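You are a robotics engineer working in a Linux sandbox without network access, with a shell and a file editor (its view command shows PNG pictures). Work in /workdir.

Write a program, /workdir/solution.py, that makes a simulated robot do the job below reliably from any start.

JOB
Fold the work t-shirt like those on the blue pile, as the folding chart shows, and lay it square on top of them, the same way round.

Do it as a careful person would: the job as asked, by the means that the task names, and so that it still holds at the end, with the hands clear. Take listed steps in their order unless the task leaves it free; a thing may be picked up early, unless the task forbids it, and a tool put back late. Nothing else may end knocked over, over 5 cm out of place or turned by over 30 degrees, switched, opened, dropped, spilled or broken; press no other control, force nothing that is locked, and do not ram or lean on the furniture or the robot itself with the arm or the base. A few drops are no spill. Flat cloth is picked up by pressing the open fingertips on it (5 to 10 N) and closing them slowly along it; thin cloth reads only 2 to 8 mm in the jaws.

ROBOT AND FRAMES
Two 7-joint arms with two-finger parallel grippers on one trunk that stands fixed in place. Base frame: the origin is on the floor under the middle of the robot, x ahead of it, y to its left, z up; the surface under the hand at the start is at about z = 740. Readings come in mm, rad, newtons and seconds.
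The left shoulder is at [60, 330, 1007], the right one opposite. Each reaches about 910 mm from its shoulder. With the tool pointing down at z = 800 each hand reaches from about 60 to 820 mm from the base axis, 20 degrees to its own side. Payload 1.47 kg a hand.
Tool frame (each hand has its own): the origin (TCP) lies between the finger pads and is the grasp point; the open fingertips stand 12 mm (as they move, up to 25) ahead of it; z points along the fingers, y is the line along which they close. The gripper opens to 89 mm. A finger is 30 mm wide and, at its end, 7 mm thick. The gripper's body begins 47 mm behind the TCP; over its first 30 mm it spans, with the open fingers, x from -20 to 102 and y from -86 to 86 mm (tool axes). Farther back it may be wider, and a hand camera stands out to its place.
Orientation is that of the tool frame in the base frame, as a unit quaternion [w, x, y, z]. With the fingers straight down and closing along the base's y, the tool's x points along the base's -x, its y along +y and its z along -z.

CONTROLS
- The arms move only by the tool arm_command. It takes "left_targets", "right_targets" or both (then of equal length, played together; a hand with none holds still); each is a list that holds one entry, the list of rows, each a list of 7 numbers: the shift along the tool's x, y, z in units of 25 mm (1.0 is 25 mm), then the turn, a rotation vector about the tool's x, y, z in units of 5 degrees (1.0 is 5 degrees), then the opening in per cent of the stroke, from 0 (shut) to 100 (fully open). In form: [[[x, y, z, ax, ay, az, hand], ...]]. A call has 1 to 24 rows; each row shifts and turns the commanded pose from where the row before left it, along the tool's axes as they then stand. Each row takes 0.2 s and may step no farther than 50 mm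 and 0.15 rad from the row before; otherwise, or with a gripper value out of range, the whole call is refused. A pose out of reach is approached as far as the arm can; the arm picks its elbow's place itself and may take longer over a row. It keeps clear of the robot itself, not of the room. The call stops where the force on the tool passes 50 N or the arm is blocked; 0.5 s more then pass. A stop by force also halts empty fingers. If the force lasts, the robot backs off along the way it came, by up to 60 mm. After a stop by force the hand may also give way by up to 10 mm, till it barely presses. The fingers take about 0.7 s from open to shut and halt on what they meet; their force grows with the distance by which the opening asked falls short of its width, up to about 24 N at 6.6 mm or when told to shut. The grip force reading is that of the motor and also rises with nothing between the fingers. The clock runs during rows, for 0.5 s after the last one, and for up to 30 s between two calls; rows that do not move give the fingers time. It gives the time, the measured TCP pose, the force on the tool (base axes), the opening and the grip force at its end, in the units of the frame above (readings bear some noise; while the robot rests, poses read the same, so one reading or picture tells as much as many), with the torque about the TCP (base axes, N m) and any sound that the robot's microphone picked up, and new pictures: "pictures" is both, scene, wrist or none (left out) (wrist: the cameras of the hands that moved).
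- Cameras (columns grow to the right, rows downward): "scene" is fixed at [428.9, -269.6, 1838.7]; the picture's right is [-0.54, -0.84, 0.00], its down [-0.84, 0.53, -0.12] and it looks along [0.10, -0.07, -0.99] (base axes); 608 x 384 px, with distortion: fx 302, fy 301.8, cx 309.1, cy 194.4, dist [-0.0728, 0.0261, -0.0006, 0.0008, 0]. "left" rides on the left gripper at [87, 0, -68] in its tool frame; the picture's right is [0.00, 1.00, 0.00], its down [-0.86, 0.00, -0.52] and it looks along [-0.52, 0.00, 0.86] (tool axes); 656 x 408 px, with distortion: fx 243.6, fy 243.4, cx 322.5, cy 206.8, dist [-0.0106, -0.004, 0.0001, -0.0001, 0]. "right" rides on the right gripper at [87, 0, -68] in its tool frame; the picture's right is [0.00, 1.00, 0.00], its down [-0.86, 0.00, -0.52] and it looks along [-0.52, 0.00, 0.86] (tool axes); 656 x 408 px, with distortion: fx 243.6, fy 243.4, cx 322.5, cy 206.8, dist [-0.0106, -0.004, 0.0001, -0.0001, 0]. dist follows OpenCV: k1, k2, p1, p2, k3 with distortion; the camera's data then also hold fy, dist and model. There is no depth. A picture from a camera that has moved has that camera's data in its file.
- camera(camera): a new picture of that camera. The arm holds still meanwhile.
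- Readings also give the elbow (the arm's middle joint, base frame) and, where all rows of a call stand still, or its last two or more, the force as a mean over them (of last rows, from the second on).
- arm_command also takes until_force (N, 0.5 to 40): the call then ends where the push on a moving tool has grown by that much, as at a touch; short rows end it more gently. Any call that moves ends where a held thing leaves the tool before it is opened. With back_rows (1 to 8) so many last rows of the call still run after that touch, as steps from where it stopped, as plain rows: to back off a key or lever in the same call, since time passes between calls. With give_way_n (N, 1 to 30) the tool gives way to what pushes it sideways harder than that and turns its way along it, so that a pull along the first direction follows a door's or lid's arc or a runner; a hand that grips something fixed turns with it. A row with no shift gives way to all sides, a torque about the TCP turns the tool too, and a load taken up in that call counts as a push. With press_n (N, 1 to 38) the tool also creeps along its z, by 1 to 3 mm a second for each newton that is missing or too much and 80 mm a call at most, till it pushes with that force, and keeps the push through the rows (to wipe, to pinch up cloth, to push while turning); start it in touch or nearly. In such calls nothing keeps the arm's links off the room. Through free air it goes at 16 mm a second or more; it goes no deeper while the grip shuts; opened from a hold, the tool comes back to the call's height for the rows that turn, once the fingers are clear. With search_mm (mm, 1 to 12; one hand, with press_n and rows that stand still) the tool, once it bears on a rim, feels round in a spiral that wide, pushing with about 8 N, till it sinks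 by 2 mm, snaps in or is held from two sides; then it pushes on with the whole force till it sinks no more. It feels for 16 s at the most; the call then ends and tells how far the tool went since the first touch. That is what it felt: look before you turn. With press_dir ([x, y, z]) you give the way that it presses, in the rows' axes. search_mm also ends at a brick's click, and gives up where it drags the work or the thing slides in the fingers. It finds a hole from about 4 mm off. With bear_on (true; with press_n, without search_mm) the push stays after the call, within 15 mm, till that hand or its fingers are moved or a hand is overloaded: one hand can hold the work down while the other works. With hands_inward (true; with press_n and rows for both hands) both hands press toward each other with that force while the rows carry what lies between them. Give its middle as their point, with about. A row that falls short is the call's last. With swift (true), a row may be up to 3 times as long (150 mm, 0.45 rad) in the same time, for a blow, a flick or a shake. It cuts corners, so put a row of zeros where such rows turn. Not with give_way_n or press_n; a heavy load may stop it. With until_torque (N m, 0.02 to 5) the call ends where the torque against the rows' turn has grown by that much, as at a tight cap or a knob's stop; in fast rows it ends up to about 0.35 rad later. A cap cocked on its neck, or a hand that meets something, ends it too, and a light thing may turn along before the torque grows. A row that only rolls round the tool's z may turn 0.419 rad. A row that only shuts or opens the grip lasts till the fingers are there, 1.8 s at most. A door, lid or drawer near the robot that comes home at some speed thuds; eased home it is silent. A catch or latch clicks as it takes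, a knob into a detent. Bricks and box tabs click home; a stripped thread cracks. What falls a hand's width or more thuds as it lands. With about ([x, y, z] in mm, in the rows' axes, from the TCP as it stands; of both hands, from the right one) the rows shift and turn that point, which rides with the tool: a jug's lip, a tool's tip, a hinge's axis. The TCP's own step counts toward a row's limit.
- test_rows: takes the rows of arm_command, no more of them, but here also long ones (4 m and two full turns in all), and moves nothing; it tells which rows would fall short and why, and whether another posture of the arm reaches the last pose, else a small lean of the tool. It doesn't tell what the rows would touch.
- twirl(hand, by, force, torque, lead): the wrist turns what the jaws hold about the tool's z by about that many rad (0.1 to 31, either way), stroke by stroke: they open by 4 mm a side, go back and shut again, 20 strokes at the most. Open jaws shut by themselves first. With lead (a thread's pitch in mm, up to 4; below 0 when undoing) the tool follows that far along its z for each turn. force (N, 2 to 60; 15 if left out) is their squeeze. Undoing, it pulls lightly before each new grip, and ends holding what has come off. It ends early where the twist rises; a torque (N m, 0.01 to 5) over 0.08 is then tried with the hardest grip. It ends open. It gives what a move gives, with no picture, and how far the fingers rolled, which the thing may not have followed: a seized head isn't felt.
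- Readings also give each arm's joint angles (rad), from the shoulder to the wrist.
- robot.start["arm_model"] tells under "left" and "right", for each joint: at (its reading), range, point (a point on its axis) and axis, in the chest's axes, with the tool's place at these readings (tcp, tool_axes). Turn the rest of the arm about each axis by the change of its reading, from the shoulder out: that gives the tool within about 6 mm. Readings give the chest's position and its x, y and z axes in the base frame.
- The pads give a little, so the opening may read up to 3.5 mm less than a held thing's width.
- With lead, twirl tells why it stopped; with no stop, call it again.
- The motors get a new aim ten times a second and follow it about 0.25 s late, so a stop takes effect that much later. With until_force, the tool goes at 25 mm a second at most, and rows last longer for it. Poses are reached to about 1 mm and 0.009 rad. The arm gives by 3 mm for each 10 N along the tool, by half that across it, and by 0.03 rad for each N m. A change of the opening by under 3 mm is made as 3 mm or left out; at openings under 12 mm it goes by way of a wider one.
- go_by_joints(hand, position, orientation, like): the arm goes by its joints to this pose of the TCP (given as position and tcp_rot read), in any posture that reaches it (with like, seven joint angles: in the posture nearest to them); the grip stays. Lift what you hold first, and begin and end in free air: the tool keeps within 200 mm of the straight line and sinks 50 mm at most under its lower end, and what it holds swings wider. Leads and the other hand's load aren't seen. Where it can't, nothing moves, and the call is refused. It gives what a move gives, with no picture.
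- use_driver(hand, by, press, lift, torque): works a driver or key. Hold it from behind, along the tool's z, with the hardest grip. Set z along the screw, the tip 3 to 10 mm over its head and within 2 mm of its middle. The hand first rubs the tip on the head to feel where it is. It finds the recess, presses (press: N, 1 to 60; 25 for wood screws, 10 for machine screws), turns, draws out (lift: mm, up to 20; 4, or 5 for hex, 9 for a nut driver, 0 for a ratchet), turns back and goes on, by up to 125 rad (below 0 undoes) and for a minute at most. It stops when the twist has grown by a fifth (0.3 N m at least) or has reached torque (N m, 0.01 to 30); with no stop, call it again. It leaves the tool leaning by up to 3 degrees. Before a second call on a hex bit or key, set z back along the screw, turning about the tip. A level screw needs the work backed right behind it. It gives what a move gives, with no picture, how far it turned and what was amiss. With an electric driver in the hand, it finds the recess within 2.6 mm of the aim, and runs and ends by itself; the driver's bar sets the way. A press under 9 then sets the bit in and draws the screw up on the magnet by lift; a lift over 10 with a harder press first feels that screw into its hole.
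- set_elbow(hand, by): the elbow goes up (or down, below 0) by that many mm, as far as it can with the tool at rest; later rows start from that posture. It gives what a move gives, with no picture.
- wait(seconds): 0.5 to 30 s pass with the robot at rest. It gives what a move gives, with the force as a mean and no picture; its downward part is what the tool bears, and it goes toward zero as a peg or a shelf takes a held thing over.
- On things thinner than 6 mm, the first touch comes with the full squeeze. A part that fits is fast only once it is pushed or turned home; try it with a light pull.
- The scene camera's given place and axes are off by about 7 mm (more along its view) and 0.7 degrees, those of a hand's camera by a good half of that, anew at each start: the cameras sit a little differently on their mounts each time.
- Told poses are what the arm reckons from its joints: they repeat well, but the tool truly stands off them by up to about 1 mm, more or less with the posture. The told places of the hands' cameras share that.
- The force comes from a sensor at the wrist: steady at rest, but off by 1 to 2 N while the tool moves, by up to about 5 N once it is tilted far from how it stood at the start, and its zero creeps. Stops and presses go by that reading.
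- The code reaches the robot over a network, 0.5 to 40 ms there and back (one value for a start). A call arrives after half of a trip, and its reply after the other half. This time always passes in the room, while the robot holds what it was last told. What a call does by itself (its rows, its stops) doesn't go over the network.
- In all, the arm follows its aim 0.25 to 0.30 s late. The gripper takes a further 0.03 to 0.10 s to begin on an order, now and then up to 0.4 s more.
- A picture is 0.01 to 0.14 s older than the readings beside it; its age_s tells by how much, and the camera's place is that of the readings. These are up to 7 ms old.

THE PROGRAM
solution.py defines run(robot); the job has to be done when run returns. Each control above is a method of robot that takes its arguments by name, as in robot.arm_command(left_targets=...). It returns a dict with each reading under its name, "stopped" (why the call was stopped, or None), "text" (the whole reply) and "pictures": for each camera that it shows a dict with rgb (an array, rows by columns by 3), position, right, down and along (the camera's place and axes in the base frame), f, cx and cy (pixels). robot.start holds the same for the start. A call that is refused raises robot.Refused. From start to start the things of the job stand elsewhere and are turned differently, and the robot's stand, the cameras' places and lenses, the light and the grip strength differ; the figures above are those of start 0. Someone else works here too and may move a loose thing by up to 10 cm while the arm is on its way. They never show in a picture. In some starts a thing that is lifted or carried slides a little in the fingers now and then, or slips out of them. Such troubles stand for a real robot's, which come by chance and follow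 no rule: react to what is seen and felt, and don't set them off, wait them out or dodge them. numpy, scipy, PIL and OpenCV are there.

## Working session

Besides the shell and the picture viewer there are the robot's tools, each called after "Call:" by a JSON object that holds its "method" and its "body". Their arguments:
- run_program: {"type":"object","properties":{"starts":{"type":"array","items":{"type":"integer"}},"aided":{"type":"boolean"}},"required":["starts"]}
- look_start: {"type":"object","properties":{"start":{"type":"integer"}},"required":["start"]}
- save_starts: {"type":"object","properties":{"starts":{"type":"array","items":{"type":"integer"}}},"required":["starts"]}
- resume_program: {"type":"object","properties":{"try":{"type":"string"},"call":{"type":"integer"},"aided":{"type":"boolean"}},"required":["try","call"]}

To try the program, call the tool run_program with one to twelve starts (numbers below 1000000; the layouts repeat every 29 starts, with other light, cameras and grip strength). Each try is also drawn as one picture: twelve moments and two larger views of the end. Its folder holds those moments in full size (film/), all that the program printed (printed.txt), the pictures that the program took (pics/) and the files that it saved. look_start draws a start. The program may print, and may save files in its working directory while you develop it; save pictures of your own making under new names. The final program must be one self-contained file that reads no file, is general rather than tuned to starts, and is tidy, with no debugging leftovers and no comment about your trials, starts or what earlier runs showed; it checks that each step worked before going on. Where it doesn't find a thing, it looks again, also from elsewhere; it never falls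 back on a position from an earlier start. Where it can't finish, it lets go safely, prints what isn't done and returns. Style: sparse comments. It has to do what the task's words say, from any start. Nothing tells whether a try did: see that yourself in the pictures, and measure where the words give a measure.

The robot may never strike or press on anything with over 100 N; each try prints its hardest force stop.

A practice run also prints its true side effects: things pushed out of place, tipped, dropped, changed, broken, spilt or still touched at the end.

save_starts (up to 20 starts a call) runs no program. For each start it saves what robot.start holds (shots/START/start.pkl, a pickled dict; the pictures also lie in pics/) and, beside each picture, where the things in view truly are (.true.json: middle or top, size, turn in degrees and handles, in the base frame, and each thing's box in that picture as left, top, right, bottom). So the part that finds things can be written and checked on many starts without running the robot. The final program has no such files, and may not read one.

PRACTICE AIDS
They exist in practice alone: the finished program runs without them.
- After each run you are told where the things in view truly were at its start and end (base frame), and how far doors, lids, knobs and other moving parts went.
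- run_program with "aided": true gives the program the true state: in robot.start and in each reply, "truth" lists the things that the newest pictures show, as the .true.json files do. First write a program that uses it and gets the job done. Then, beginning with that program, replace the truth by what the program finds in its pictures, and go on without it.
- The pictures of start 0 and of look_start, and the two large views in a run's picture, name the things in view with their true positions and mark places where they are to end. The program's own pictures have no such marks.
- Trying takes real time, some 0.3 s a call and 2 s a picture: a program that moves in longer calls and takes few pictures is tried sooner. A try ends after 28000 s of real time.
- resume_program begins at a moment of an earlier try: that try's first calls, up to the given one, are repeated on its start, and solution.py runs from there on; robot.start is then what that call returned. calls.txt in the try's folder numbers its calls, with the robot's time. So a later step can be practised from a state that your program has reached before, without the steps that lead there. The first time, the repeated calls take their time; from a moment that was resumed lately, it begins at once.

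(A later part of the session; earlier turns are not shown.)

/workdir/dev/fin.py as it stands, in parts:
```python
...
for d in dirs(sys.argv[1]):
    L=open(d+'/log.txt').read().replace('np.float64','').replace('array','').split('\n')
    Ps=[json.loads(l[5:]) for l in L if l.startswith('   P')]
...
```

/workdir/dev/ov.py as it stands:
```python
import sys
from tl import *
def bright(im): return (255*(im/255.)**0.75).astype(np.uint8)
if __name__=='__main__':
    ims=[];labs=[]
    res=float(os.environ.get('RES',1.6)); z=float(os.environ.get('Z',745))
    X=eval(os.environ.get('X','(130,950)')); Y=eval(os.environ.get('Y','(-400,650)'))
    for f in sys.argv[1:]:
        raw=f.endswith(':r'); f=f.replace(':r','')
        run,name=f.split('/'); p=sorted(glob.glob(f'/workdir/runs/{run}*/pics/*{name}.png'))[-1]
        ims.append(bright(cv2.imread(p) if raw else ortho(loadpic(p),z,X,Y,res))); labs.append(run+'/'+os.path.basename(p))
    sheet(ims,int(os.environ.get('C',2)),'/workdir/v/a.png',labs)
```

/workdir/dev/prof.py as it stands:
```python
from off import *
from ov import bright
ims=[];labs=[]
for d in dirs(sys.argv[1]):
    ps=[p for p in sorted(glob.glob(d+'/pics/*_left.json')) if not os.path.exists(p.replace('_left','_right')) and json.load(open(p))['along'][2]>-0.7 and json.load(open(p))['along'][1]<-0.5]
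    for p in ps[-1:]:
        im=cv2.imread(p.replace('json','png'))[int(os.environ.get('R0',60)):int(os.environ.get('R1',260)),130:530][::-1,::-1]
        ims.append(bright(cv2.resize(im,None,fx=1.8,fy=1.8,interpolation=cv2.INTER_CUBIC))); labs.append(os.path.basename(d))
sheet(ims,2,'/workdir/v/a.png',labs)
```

View /workdir/v/a.png

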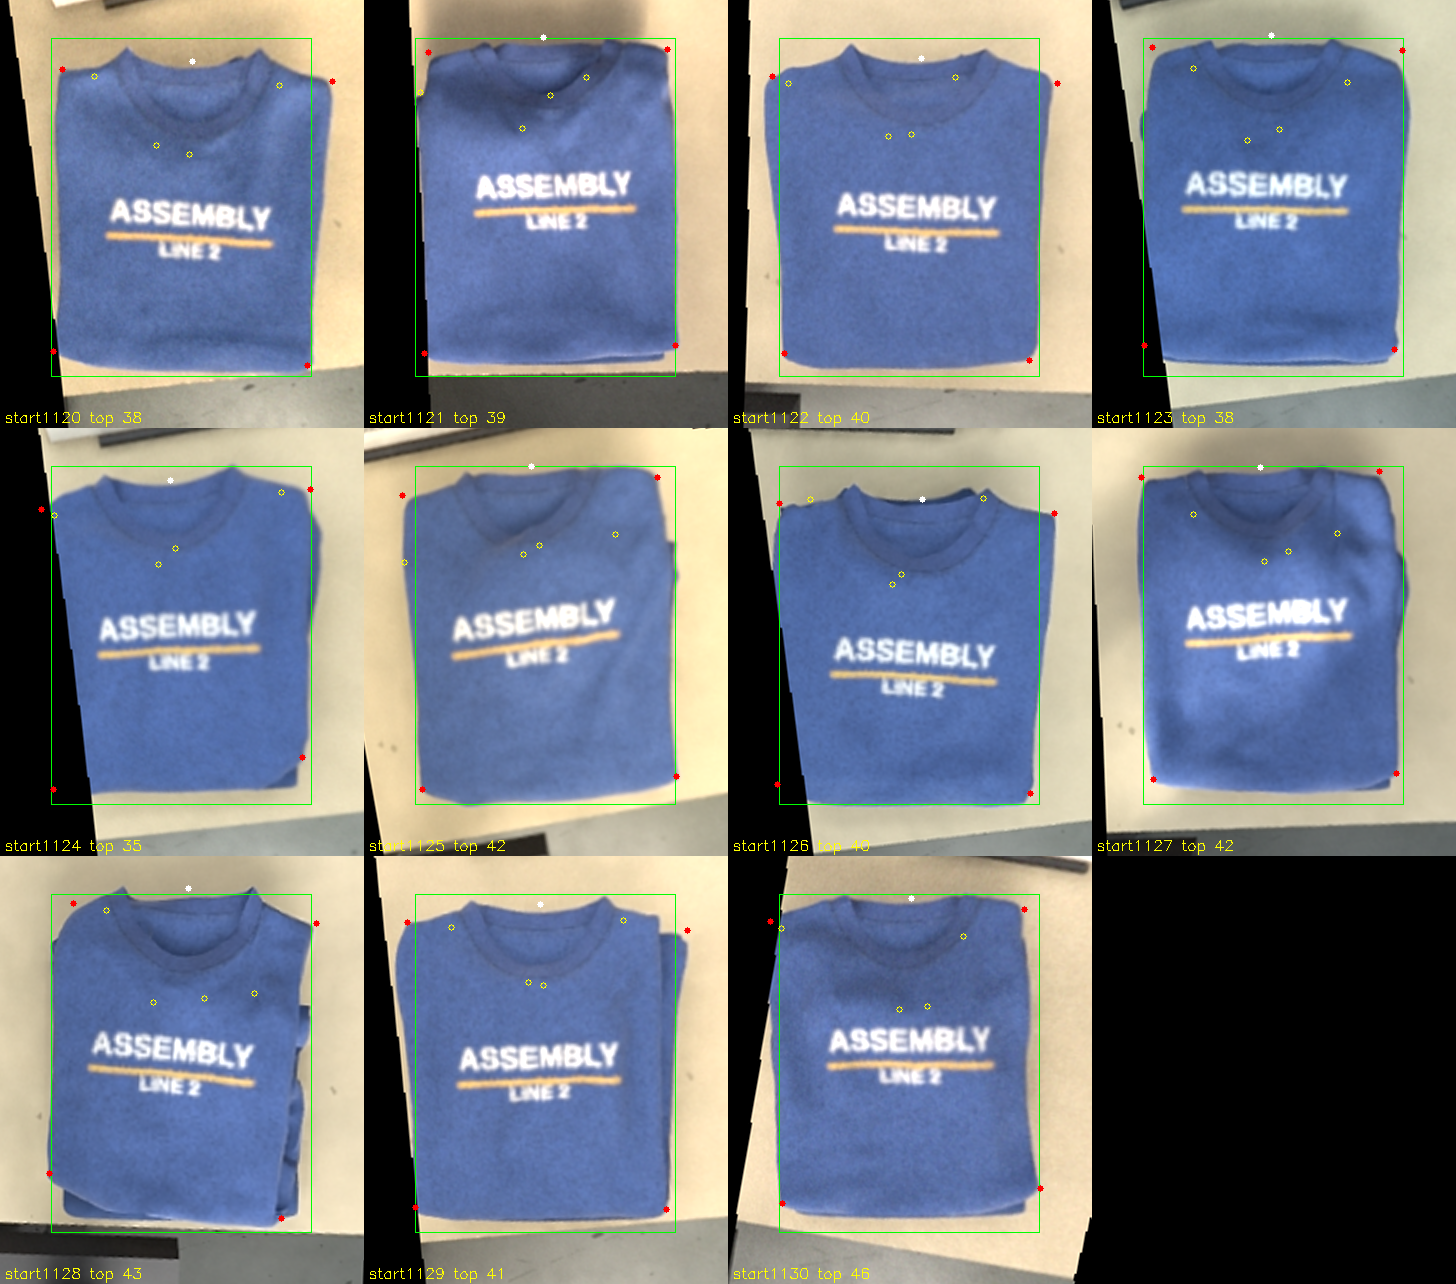

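```bash
cd /workdir/runs; grep -v "^   T" 038_start1130/log.txt | sed 's/np.float64//g; s/array//g' | cut -c1-260 | tail -28; echo; grep -v "^   T" 038_start1131/log.txt | sed 's/np.float64//g; s/array//g' | cut -c1-260 | tail -60
```

```text
-- slide_pile True t=226
pile (([ 455., -222.]), (12.8)) 0.76
   true [([445, -234, 789], -78.0), ([458, -231, 769], -77.0)] extent [-142.  145.]
on pile  t=228 real=1571 l w=88.8 miss=1.0 | r w=88.8 miss=0.7 [[562, -71, 806], [593, -263, 800], [509, -240, 807], [499, -212, 817]] [622, -199, 801] 844.0
   P {"tag": "on pile", "position": [445.2, -222.5, 1289.6]}
  ! t=248.9 stopped in row 24 (right hand): the force on the tool passed its limit at 50 N (the readings are from after the stop); the commanded pose is now the measured one
   stop right [413.7, -445.9, 759.7] [-0.5, -0.6, 0.1] [0.08, -0.09, 0.02] [-1.1, 0.17, 0.75, 2.62, -0.65, 0.39, -1.5] [131.1, -391.0, 1289.0] [[ 414. -494.  757.]]
LET GO er(P, 5), pusher(goal, 5), step=22)
    ~~~~~~~~~^^^^^^^^^^^^^^^^^^^^^^^^^^^^^^^^^^^^^^^^^^^^^^^^^^^^^^^^^^^^^^^^^^^^^^^^
  File "solution.py", line 165, in move
    raise Trouble("a move was stopped: " + self.reply["stopped"])
<run_path>.Trouble: a move was stopped: stopped in row 24 (right hand): the force on the tool passed its limit at 50 N (the readings are from after the stop); the commanded pose is now the measured one

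pile None 0.0
pile (([ 457., -592.]), (10.8)) 0.77
   true [([445, -604, 789], -80.0), ([459, -598, 769], -79.0)] extent [-142.  145.]
end      t=258 real=1715 l w=88.8 miss=0.8 | r w=88.8 miss=0.9 [[566, -440, 803], [592, -638, 800], [509, -612, 807], [501, -584, 817]] [623, -575, 801] 845.0
   P {"tag": "end", "position": [485.3, -516.2, 1287.8]}
pile None 0.0
pile (([ 450., -638.]), (11.6)) 0.78
   true [([437, -651, 789], -80.0), ([452, -645, 769], -79.0)] extent [-143.  142.]
end      t=274 real=1768 l w=88.8 miss=0.9 | r w=88.8 miss=0.9 [[558, -486, 803], [585, -685, 800], [502, -659, 807], [493, -630, 817]] [616, -621, 801] 845.0
   P {"tag": "end", "position": [485.1, -517.4, 1287.9]}
-- check_stack t=274
pile (([ 449., -639.]), (11.1)) 0.8
   true [([437, -651, 789], -80.0), ([452, -645, 769], -79.0)] extent [-142.  141.]
end      t=276 real=1772 l w=88.8 miss=0.8 | r w=88.8 miss=0.6 [[558, -486, 803], [585, -685, 800], [502, -659, 807], [493, -630, 817]] [616, -621, 801] 845.0
   P {"tag": "end", "position": [436.9, -615.3, 1279.0]}

grip     t=153 real=1144 l w=5.9 miss=1.5 | r w=6.9 miss=1.5 [[621, 133, 1023], [538, 109, 1007], [607, 223, 749], [511, 273, 755]] [554, 390, 743] 1030.0
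centre [568. 408.] 87.2 [[136, -138], [136, -136], [143, -138]] [360, 363, 358]
-- fetch_pile t=163
  ! t=166.7 right hand out of reach, approached as far as the arm can: row 13 (row 13: joint 1 at its end (1 is at the shoulder); short by 9.0 mm and 0.017 rad)
  ! t=167.5 right hand out of reach, approached as far as the arm can: row 1 (row 1: joint 1 at its end (1 is at the shoulder); short by 41.0 mm and 0.07 rad)
  ! t=168.2 right hand out of reach, approached as far as the arm can: row 1 (row 1: joint 1 at its end (1 is at the shoulder); short by 38.0 mm and 0.052 rad)
  ! t=169.0 right hand out of reach, approached as far as the arm can: row 1 (row 1: joint 1 at its end (1 is at the shoulder); short by 36.0 mm and 0.052 rad)
  ! t=169.8 right hand out of reach, approached as far as the arm can: row 1 (row 1: joint 1 at its end (1 is at the shoulder); short by 34.0 mm and 0.052 rad)
  ! t=170.6 right hand out of reach, approached as far as the arm can: row 1 (row 1: joint 1 at its end (1 is at the shoulder); short by 32.0 mm and 0.035 rad)
LET GO ~~~~~~~~~~~~~^^^^^^^^^^^^^^^^^^^^^^^^^^^^^^^^^^^^^^^^^^^^^^^^^^^^^^^^^^^
                   {h: self.lookout(h, xy) for h, xy in places.items()}, {"rows": 2}, pictures="wrist")
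                   ^^^^^^^^^^^^^^^^^^^^^^^^^^^^^^^^^^^^^^^^^^^^^^^^^^^^^^^^^^^^^^^^^^^^^^^^^^^^^^^^^^^^
  File "solution.py", line 168, in move
    raise Trouble("an arm cannot get where it should")
<run_path>.Trouble: an arm cannot get where it should

  ! t=172.2 right hand out of reach, approached as far as the arm can: row 5 (row 5: joint 1 at its end (1 is at the shoulder); short by 31.0 mm and 0.052 rad)
  ! t=172.9 right hand out of reach, approached as far as the arm can: row 1 (row 1: joint 1 at its end (1 is at the shoulder); short by 30.0 mm and 0.035 rad)
  ! t=173.7 right hand out of reach, approached as far as the arm can: row 1 (row 1: joint 1 at its end (1 is at the shoulder); short by 28.0 mm and 0.035 rad)
  ! t=174.5 right hand out of reach, approached as far as the arm can: row 1 (row 1: joint 1 at its end (1 is at the shoulder); short by 27.0 mm and 0.035 rad)
  ! t=175.2 right hand out of reach, approached as far as the arm can: row 1 (row 1: joint 1 at its end (1 is at the shoulder); short by 25.0 mm and 0.035 rad)
  ! t=176.0 right hand out of reach, approached as far as the arm can: row 1 (row 1: joint 1 at its end (1 is at the shoulder); short by 24.0 mm and 0.035 rad)
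  ! t=178.6 right hand out of reach, approached as far as the arm can: row 1 (row 1: joint 1 at its end (1 is at the shoulder); short by 23.0 mm and 0.035 rad)
  ! t=179.3 right hand out of reach, approached as far as the arm can: row 1 (row 1: joint 1 at its end (1 is at the shoulder); short by 43.0 mm and 0.105 rad)
  ! t=180.1 right hand out of reach, approached as far as the arm can: row 1 (row 1: joint 1 at its end (1 is at the shoulder); short by 41.0 mm and 0.087 rad)
  ! t=180.9 right hand out of reach, approached as far as the arm can: row 1 (row 1: joint 1 at its end (1 is at the shoulder); short by 39.0 mm and 0.087 rad)
  ! t=181.8 right hand out of reach, approached as far as the arm can: row 1 (row 1: joint 1 at its end (1 is at the shoulder); short by 37.0 mm and 0.07 rad)
  ! t=182.6 right hand out of reach, approached as far as the arm can: row 1 (row 1: joint 1 at its end (1 is at the shoulder); short by 36.0 mm and 0.07 rad)
LET GO ~~~~~~~~~~~~~^^^^^^^^^^^^^^^^^^^^^^^^^^^^^^^^^^^^^^^^^^^^^^^^^^^^^^^^^^^
                   {h: self.lookout(h, xy) for h, xy in places.items()}, {"rows": 2}, pictures="wrist")
                   ^^^^^^^^^^^^^^^^^^^^^^^^^^^^^^^^^^^^^^^^^^^^^^^^^^^^^^^^^^^^^^^^^^^^^^^^^^^^^^^^^^^^
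  File "solution.py", line 168, in move
    raise Trouble("an arm cannot get where it should")
<run_path>.Trouble: an arm cannot get where it should

  ! t=184.2 right hand out of reach, approached as far as the arm can: row 5 (row 5: joint 1 at its end (1 is at the shoulder); short by 35.0 mm and 0.035 rad)
  ! t=185.0 right hand out of reach, approached as far as the arm can: row 1 (row 1: joint 1 at its end (1 is at the shoulder); short by 33.0 mm and 0.052 rad)
  ! t=185.7 right hand out of reach, approached as far as the arm can: row 1 (row 1: joint 1 at its end (1 is at the shoulder); short by 32.0 mm and 0.035 rad)
  ! t=186.7 right hand out of reach, approached as far as the arm can: row 1 (row 1: joint 1 at its end (1 is at the shoulder); short by 30.0 mm and 0.035 rad)
  ! t=187.4 right hand out of reach, approached as far as the arm can: row 1 (row 1: joint 1 at its end (1 is at the shoulder); short by 29.0 mm and 0.035 rad)
  ! t=188.2 right hand out of reach, approached as far as the arm can: row 1 (row 1: joint 1 at its end (1 is at the shoulder); short by 28.0 mm and 0.035 rad)
  ! t=190.8 right hand out of reach, approached as far as the arm can: row 1 (row 1: joint 1 at its end (1 is at the shoulder); short by 27.0 mm and 0.035 rad)
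  ! t=191.5 right hand out of reach, approached as far as the arm can: row 1 (row 1: joint 1 at its end (1 is at the shoulder); short by 44.0 mm and 0.017 rad)
  ! t=192.3 right hand out of reach, approached as far as the arm can: row 1 (row 1: joint 1 at its end (1 is at the shoulder); short by 42.0 mm and 0.017 rad)
  ! t=193.1 right hand out of reach, approached as far as the arm can: row 1 (row 1: joint 1 at its end (1 is at the shoulder); short by 40.0 mm and 0.017 rad)
  ! t=193.9 right hand out of reach, approached as far as the arm can: row 1 (row 1: joint 1 at its end (1 is at the shoulder); short by 39.0 mm and 0.017 rad)
  ! t=194.6 right hand out of reach, approached as far as the arm can: row 1 (row 1: joint 1 at its end (1 is at the shoulder); short by 38.0 mm and 0.017 rad)
LET GO ~~~~~~~~~~~~~^^^^^^^^^^^^^^^^^^^^^^^^^^^^^^^^^^^^^^^^^^^^^^^^^^^^^^^^^^^
                   {h: self.lookout(h, xy) for h, xy in places.items()}, {"rows": 2}, pictures="wrist")
                   ^^^^^^^^^^^^^^^^^^^^^^^^^^^^^^^^^^^^^^^^^^^^^^^^^^^^^^^^^^^^^^^^^^^^^^^^^^^^^^^^^^^^
  File "solution.py", line 168, in move
    raise Trouble("an arm cannot get where it should")
<run_path>.Trouble: an arm cannot get where it should

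  ! t=196.2 right hand out of reach, approached as far as the arm can: row 5 (row 5: joint 1 at its end (1 is at the shoulder); short by 34.0 mm and 0.017 rad)
  ! t=197.0 right hand out of reach, approached as far as the arm can: row 1 (row 1: joint 1 at its end (1 is at the shoulder); short by 33.0 mm and 0.035 rad)
  ! t=197.8 right hand out of reach, approached as far as the arm can: row 1 (row 1: joint 1 at its end (1 is at the shoulder); short by 32.0 mm and 0.035 rad)
  ! t=198.5 right hand out of reach, approached as far as the arm can: row 1 (row 1: joint 1 at its end (1 is at the shoulder); short by 31.0 mm and 0.035 rad)
  ! t=199.3 right hand out of reach, approached as far as the arm can: row 1 (row 1: joint 1 at its end (1 is at the shoulder); short by 30.0 mm and 0.035 rad)
  ! t=200.1 right hand out of reach, approached as far as the arm can: row 1 (row 1: joint 1 at its end (1 is at the shoulder); short by 29.0 mm and 0.035 rad)
```

```bash
cd /workdir/runs; grep -v "^   T" 038_start1128/log.txt | sed 's/np.float64//g; s/array//g' | cut -c1-220 | head -50; cd ../dev; R0=185 R1=300 python3 prof.py 038
```

```text
variant    {'HEM_TO': 150}
-- spread t=0
pile (([ 420., -455.]), (2.2)) 0.89
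pinch [([407.0, 283.0], 0), ([589.0, -132.0], 0)]
grip     t=24 real=82 l w=2.8 miss=6.5 | r w=3.1 miss=6.3 [[595, 49, 766], [341, 128, 790], [584, -254, 745], [306, 319, 742]] [607, 118, 745] 796.0
refit [477. 516.] 91.9 0.94
-- open_shoulders t=45
lack -128 82
lack 128 72
lack -128 39
refit [484. 508.] 89.2 0.77
-- fold_side -1 t=80
pinch [([687.0, 380.0], 0), ([676.0, -105.0], 0)]
grip     t=90 real=548 l w=3.1 miss=5.8 | r w=3.9 miss=8.3 [[693, -138, 760], [259, -83, 742], [250, 333, 741], [746, 343, 741]] [476, 447, 744] 781.0
refit [576. 518.] 85.1 0.83
-- fold_side 1 t=99
pinch [([361.0, 411.0], 0), ([323.0, -72.0], 0)]
grip     t=108 real=716 l w=3.1 miss=1.3 | r w=3.6 miss=4.0 [[550, -140, 757], [311, -70, 743], [259, 352, 746], [743, 364, 742]] [560, 491, 742] 774.0
-- fold_sleeves t=115
pinch [([734.0, 338.0], -10)]
grip     t=123 real=898 l w=3.1 miss=6.6 | r w=88.8 miss=1.1 [[550, -140, 757], [483, -94, 760], [382, 389, 748], [743, 369, 741]] [561, 491, 742] 788.0
pinch [([396.0, 344.0], 0)]
grip     t=134 real=997 l w=3.9 miss=4.3 | r w=88.8 miss=1.1 [[547, -139, 751], [483, -94, 760], [377, 388, 745], [508, 380, 765]] [561, 491, 742] 788.0
-- fold_hem t=142
centre [583. 518.] 83.9 [[145, -132], [130, -132], [132, -128], [135, -132], [129, -130]] [646, 650, 649]
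pinch [([420.0, -67.0], 0), ([624.0, -85.0], -10)]
grip     t=157 real=1142 l w=5.3 miss=10.6 | r w=6.7 miss=4.8 [[591, -109, 760], [484, -91, 775], [611, 360, 763], [521, 382, 762]] [561, 491, 742] 778.0
grip     t=162 real=1203 l w=4.8 miss=2.1 | r w=5.9 miss=2.2 [[583, 117, 1023], [495, 137, 1020], [602, 235, 763], [510, 260, 760]] [560, 386, 742] 1032.0
centre [581. 404.] 79.1 [[143, -134], [137, -142], [135, -128]] [336, 365, 364]
-- fetch_pile t=172
pile (([ 421., -457.]), (2.2)) 0.92
   true [([422, -459, 789], -88.0), ([437, -455, 769], -87.0)] extent [-140.  140.]
pile (([ 421., -457.]), (2.2)) 0.92
   true [([422, -459, 789], -88.0), ([437, -455, 769], -87.0)] extent [-140.  140.]
pile (([ 454., -206.]), (3.9)) 0.92
   true [([455, -207, 789], -86.0), ([470, -200, 769], -85.0)] extent [-140.  140.]
-- turn_over t=200
centre [582. 404.] 78.8 [[145, -133], [137, -142], [133, -127]] [335, 365, 366]
pinch [([424.0, 112.0], 0), ([615.0, 100.0], 0)]
grip     t=215 real=1445 l w=10.1 miss=12.0 | r w=10.4 miss=9.5 [[616, 323, 794], [533, 325, 750], [603, 237, 753], [508, 261, 756]] [560, 386, 742] 794.0
grip     t=219 real=1537 l w=8.1 miss=1.8 | r w=9.5 miss=0.8 [[625, 337, 876], [515, 274, 920], [607, 309, 983], [542, 269, 976]] [576, 281, 849] 1202.0
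grip     t=226 real=1632 l w=8.1 miss=1.1 | r w=9.2 miss=0.5 [[700, -124, 879], [699, -250, 907], [699, -150, 975], [716, -208, 984]] [713, -173, 857] 1201.0
-- slide_pile True t=238
pile (([ 468., -202.]), (2.2)) 0.74
   true [([454, -207, 789], -86.0), ([470, -200, 769], -85.0)] extent [-141.  138.]
on pile  t=241 real=1832 l w=88.8 miss=0.8 | r w=88.8 miss=0.6 [[617, -114, 800], [535, -282, 811], [520, -171, 811], [527, -229, 818]] [647, -204, 795] 843.0
   P {"tag": "on pile", "position": [455.0, -196.8, 1289.5]}
pile (([ 425., -446.]), (0.9)) 0.75
   true [([412, -452, 789], -88.0), ([428, -447, 769], -87.0)] extent [-142.  139.]
end      t=264 real=1916 l w=88.8 miss=0.8 | r w=88.8 miss=1.6 [[577, -363, 800], [491, -529, 811], [478, -418, 811], [484, -475, 818]] [604, -453, 796] 842.0
```

View /workdir/v/a.png

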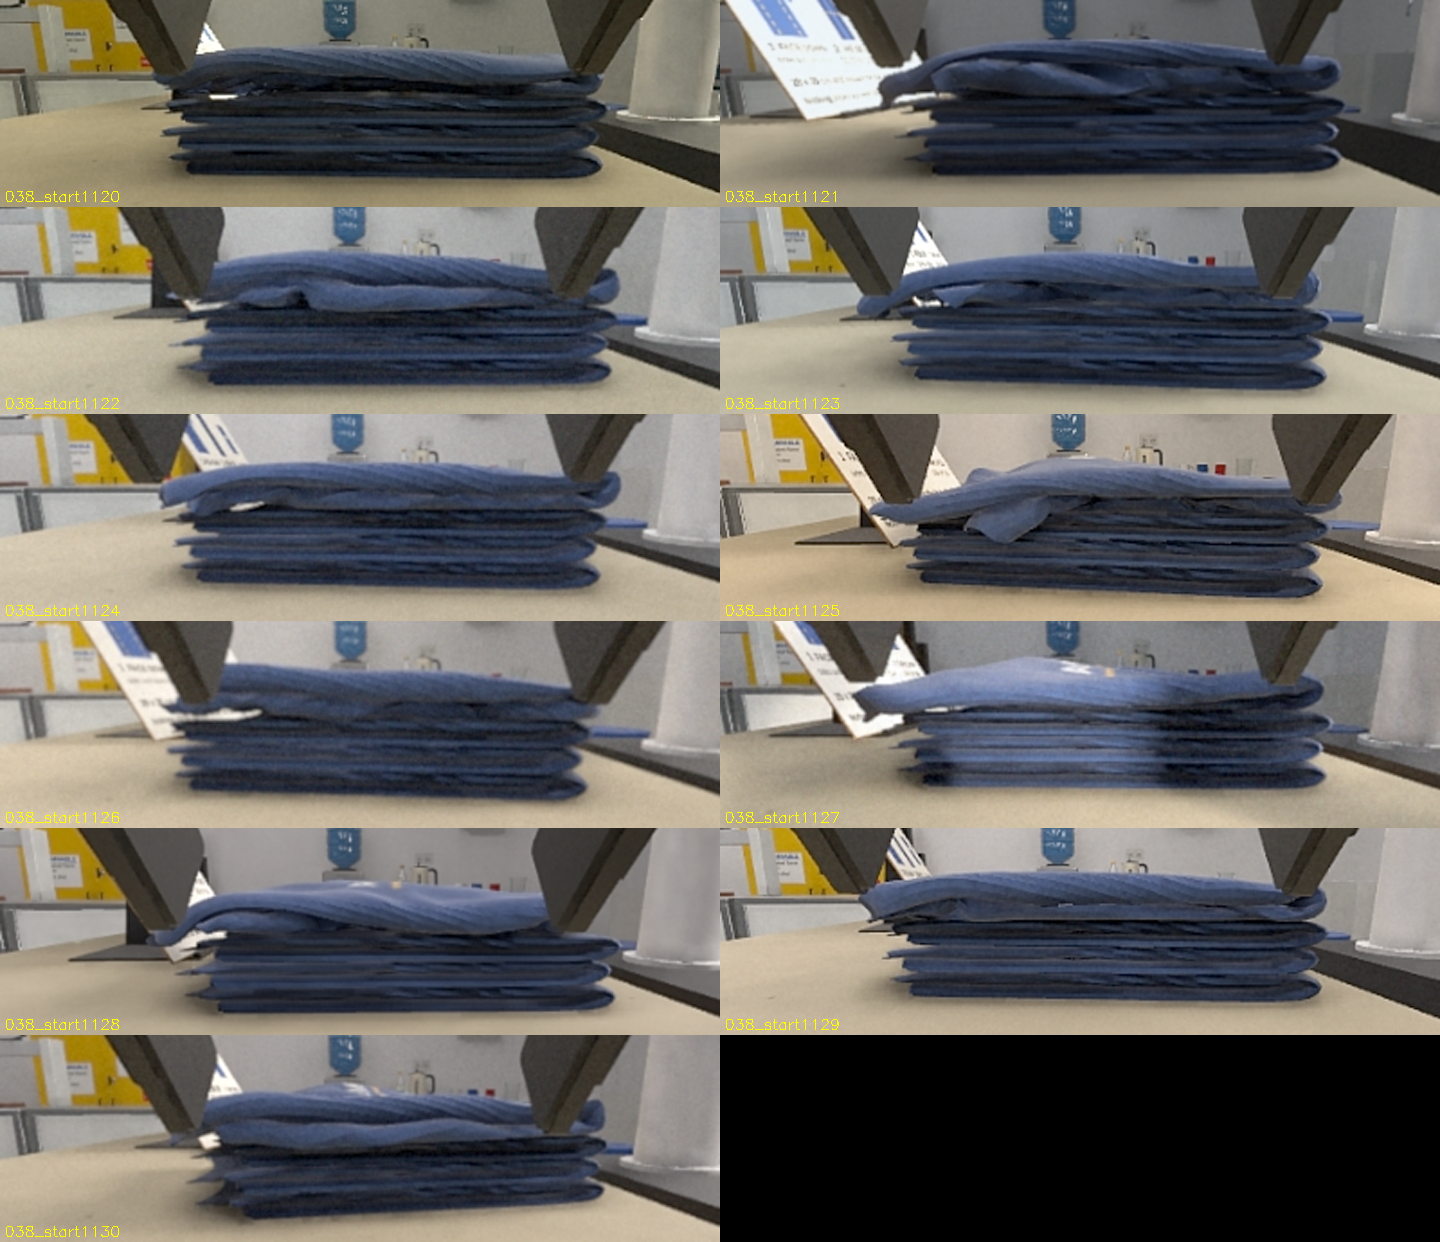

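```bash
cd /workdir/dev; cat pk.py prof.py off.py; cd ../runs; for d in 038_*; do echo $d $(grep "^variant" $d/log.txt | cut -c10-); awk '/-- turn_over/{f=1} f&&/^grip/' $d/log.txt | cut -c1-200| tail -1; grep "^on pile" $d/log.txt | cut -c60-; done
```

```text
from off import *
# pk.py RUN idx...: top views from two-handed looks, by index among them
ims=[];labs=[]
X=eval(os.environ.get('X','(350,780)'));Y=eval(os.environ.get('Y','(-130,370)'));res=float(os.environ.get('RES',1.0))
for d in dirs(sys.argv[1]):
    gs=[g for g in groups(d) if len(glob.glob(f'{d}/pics/{g}_[lr]*t.json'))==2 and all(1230<json.load(open(p))['position'][2] and json.load(open(p))['along'][2]<-0.93 for p in glob.glob(f'{d}/pics/{g}_[lr]*t.json'))]
    for k in sys.argv[2:]:
        try: g=gs[int(k)]
        except IndexError: continue
        ims.append(Canvas(Plan(views(d,[g]),float(os.environ.get('Z',750))),X,Y,res).im);labs.append(os.path.basename(d)+'/'+g)
sheet(ims,int(os.environ.get('C',3)),'/workdir/v/a.png',labs)
from off import *
from ov import bright
ims=[];labs=[]
for d in dirs(sys.argv[1]):
    ps=[p for p in sorted(glob.glob(d+'/pics/*_left.json')) if not os.path.exists(p.replace('_left','_right')) and json.load(open(p))['along'][2]>-0.7 and json.load(open(p))['along'][1]<-0.5]
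    for p in ps[-1:]:
        im=cv2.imread(p.replace('json','png'))[int(os.environ.get('R0',60)):int(os.environ.get('R1',260)),130:530][::-1,::-1]
        ims.append(bright(cv2.resize(im,None,fx=1.8,fy=1.8,interpolation=cv2.INTER_CUBIC))); labs.append(os.path.basename(d))
sheet(ims,2,'/workdir/v/a.png',labs)
import sys,glob,os,json,pickle,time
import numpy as np,cv2
from tl import loadpic,sheet
for f in ('p0_head.py','p1_arms.py','p2_eyes.py','p3_find.py'):
    if os.path.exists('/workdir/dev/'+f): exec(compile(open('/workdir/dev/'+f).read(),f,'exec'))
np.set_printoptions(precision=1,suppress=True,linewidth=170)
def dirs(run): return sorted(glob.glob(f'/workdir/runs/{run}' + ('' if '_' in run else '_*')),key=lambda d:int(d.split('start')[-1]))
_m={}
def mounts(d):
    s=int(d.split('start')[-1])
    cache=f'/tmp/mount{s}.pkl'
    if os.path.exists(cache): return pickle.load(open(cache,'rb'))
    m={}
    for h in HANDS:
        for p in sorted(glob.glob(f'{d}/pics/*_{h}.png'))[:4]:
            m[h]=find_mount(loadpic(p))
            if m[h] is not None: break
    pickle.dump(m,open(cache,'wb')); return m
def groups(d): return sorted({os.path.basename(p)[:3] for p in glob.glob(d+'/pics/*.png') if 'scene' not in p})
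def views(d,ns):
    m=mounts(d)
    return [View(loadpic(f'{d}/pics/{n}_{h}'),m[h]) for n in ns for h in HANDS if os.path.exists(f'{d}/pics/{n}_{h}.png')]
class Canvas:
    def __init__(s,plan,X=(130,950),Y=(-400,620),res=2.0,edge=False):
        s.X,s.Y,s.res=X,Y,res
        g=np.stack(np.meshgrid(np.arange(X[1],X[0],-res),np.arange(Y[1],Y[0],-res),indexing='ij'),-1)
        uv=cells(g).astype(np.float32)
        rgb=plan.rgb; med=np.median(rgb[plan.cloth].max(1)) if plan.cloth.any() else 100
        s.im=np.ascontiguousarray(np.clip(255*(cv2.remap(rgb,uv,None,cv2.INTER_CUBIC).clip(0)*(150/med)/255)**0.9,0,255).astype(np.uint8)[...,::-1])
        if edge:
            m=cv2.remap(plan.cloth.astype(np.uint8),uv,None,cv2.INTER_NEAREST)
            cv2.drawContours(s.im,cv2.findContours(m,cv2.RETR_LIST,cv2.CHAIN_APPROX_NONE)[0],-1,(0,255,255),1)
        from tl import drawgrid; drawgrid(s.im,X,Y,res)
    def px(s,p): return (int(round((s.Y[1]-p[1])/s.res)),int(round((s.X[1]-p[0])/s.res)))
    def dot(s,p,c=(0,255,0),r=3): cv2.circle(s.im,s.px(p),r,c,-1)
    def line(s,P,c=(0,255,0),closed=False): cv2.polylines(s.im,[np.array([s.px(p) for p in P])],closed,c,1,cv2.LINE_AA)
038_start1120 {'HEM_TO': 150}
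grip     t=230 real=1564 l w=7.2 miss=0.7 | r w=7.6 miss=0.8 [[751, -111, 886], [713, -247, 883], [723, -141, 964], [732, -193, 978]] [747, -169, 860] 1200.0
0.6 [[627, -73, 806], [601, -276, 814], [545, -136, 804], [533, -171, 816]] [634, -183, 801] 837.0
038_start1121 {}
grip     t=226 real=1540 l w=7.7 miss=1.7 | r w=7.7 miss=1.0 [[762, -104, 894], [747, -265, 891], [777, -228, 923], [775, -194, 959]] [797, -214, 858] 1199.0
1.0 [[633, -80, 814], [652, -263, 803], [631, -223, 805], [595, -193, 825]] [697, -216, 797] 838.0
038_start1122 {'DRAG_IN': 25}
grip     t=226 real=1563 l w=7.7 miss=1.2 | r w=7.2 miss=0.9 [[668, -135, 875], [684, -260, 884], [657, -201, 943], [692, -220, 955]] [703, -229, 855] 1196.0
0.5 [[587, -91, 800], [600, -273, 803], [533, -203, 809], [536, -227, 826]] [620, -235, 800] 837.0
038_start1123 {'DRAG_IN': 25}
grip     t=240 real=1569 l w=7.9 miss=1.2 | r w=7.9 miss=0.7 [[730, -184, 879], [683, -316, 892], [674, -255, 945], [681, -219, 951]] [698, -236, 857] 1203.0
0.5 [[635, -152, 803], [604, -319, 804], [561, -240, 805], [552, -203, 804]] [666, -239, 798] 837.0
038_start1124 {}
grip     t=231 real=1552 l w=8.8 miss=0.5 | r w=8.8 miss=0.9 [[737, -159, 882], [716, -351, 878], [737, -248, 941], [741, -245, 958]] [755, -271, 854] 1194.0
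0.4 [[613, -102, 803], [618, -353, 805], [566, -233, 810], [549, -213, 825]] [642, -233, 800] 834.0
038_start1125 {'HEM_TO': 150}
grip     t=224 real=1483 l w=8.0 miss=0.5 | r w=7.7 miss=0.4 [[734, -152, 910], [716, -334, 911], [719, -268, 936], [734, -257, 955]] [757, -270, 855] 1211.0
0.5 [[572, -79, 790], [567, -318, 812], [568, -232, 807], [562, -212, 817]] [654, -235, 800] 840.0
038_start1126 {'HEM_TO': 150}
grip     t=213 real=1525 l w=7.7 miss=0.7 | r w=8.0 miss=1.2 [[743, -169, 881], [715, -325, 880], [706, -236, 954], [740, -250, 950]] [750, -267, 859] 1197.0
1.2 [[633, -138, 806], [616, -328, 805], [532, -219, 803], [543, -231, 822]] [623, -261, 803] 839.0
038_start1127 {}
grip     t=227 real=1524 l w=8.1 miss=0.8 | r w=7.1 miss=0.5 [[738, -157, 896], [724, -306, 898], [709, -262, 926], [697, -218, 953]] [740, -233, 850] 1199.0
0.6 [[598, -146, 805], [576, -304, 806], [556, -250, 812], [545, -224, 817]] [650, -220, 800] 841.0
038_start1128 {'HEM_TO': 150}
grip     t=226 real=1632 l w=8.1 miss=1.1 | r w=9.2 miss=0.5 [[700, -124, 879], [699, -250, 907], [699, -150, 975], [716, -208, 984]] [713, -173, 857] 1201.0
0.6 [[617, -114, 800], [535, -282, 811], [520, -171, 811], [527, -229, 818]] [647, -204, 795] 843.0
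038_start1129 {}
grip     t=228 real=1588 l w=9.6 miss=1.0 | r w=7.7 miss=0.4 [[726, -158, 869], [722, -311, 867], [711, -232, 940], [745, -225, 942]] [753, -249, 849] 1191.0
0.7 [[629, -123, 806], [625, -311, 809], [559, -219, 806], [563, -203, 824]] [647, -221, 800] 840.0
038_start1130 {}
grip     t=214 real=1419 l w=7.6 miss=0.6 | r w=8.4 miss=0.8 [[672, -102, 880], [703, -243, 876], [672, -190, 939], [681, -174, 951]] [721, -193, 852] 1193.0
0.7 [[562, -71, 806], [593, -263, 800], [509, -240, 807], [499, -212, 817]] [622, -199, 801] 844.0
038_start1131 {'DRAG_IN': 25}
```

```bash
cd /workdir/dev; RES=1.6 X="(150,850)" Y="(-200,620)" C=3 python3 pk.py 038_start1128 2 3 4 5 6 7 8 9 10; cp ../v/a.png ../v/b.png; RES=1.2 X="(350,780)" Y="(-20,450)" C=4 python3 pk.py 038 -2
```

```text
(no output)
```

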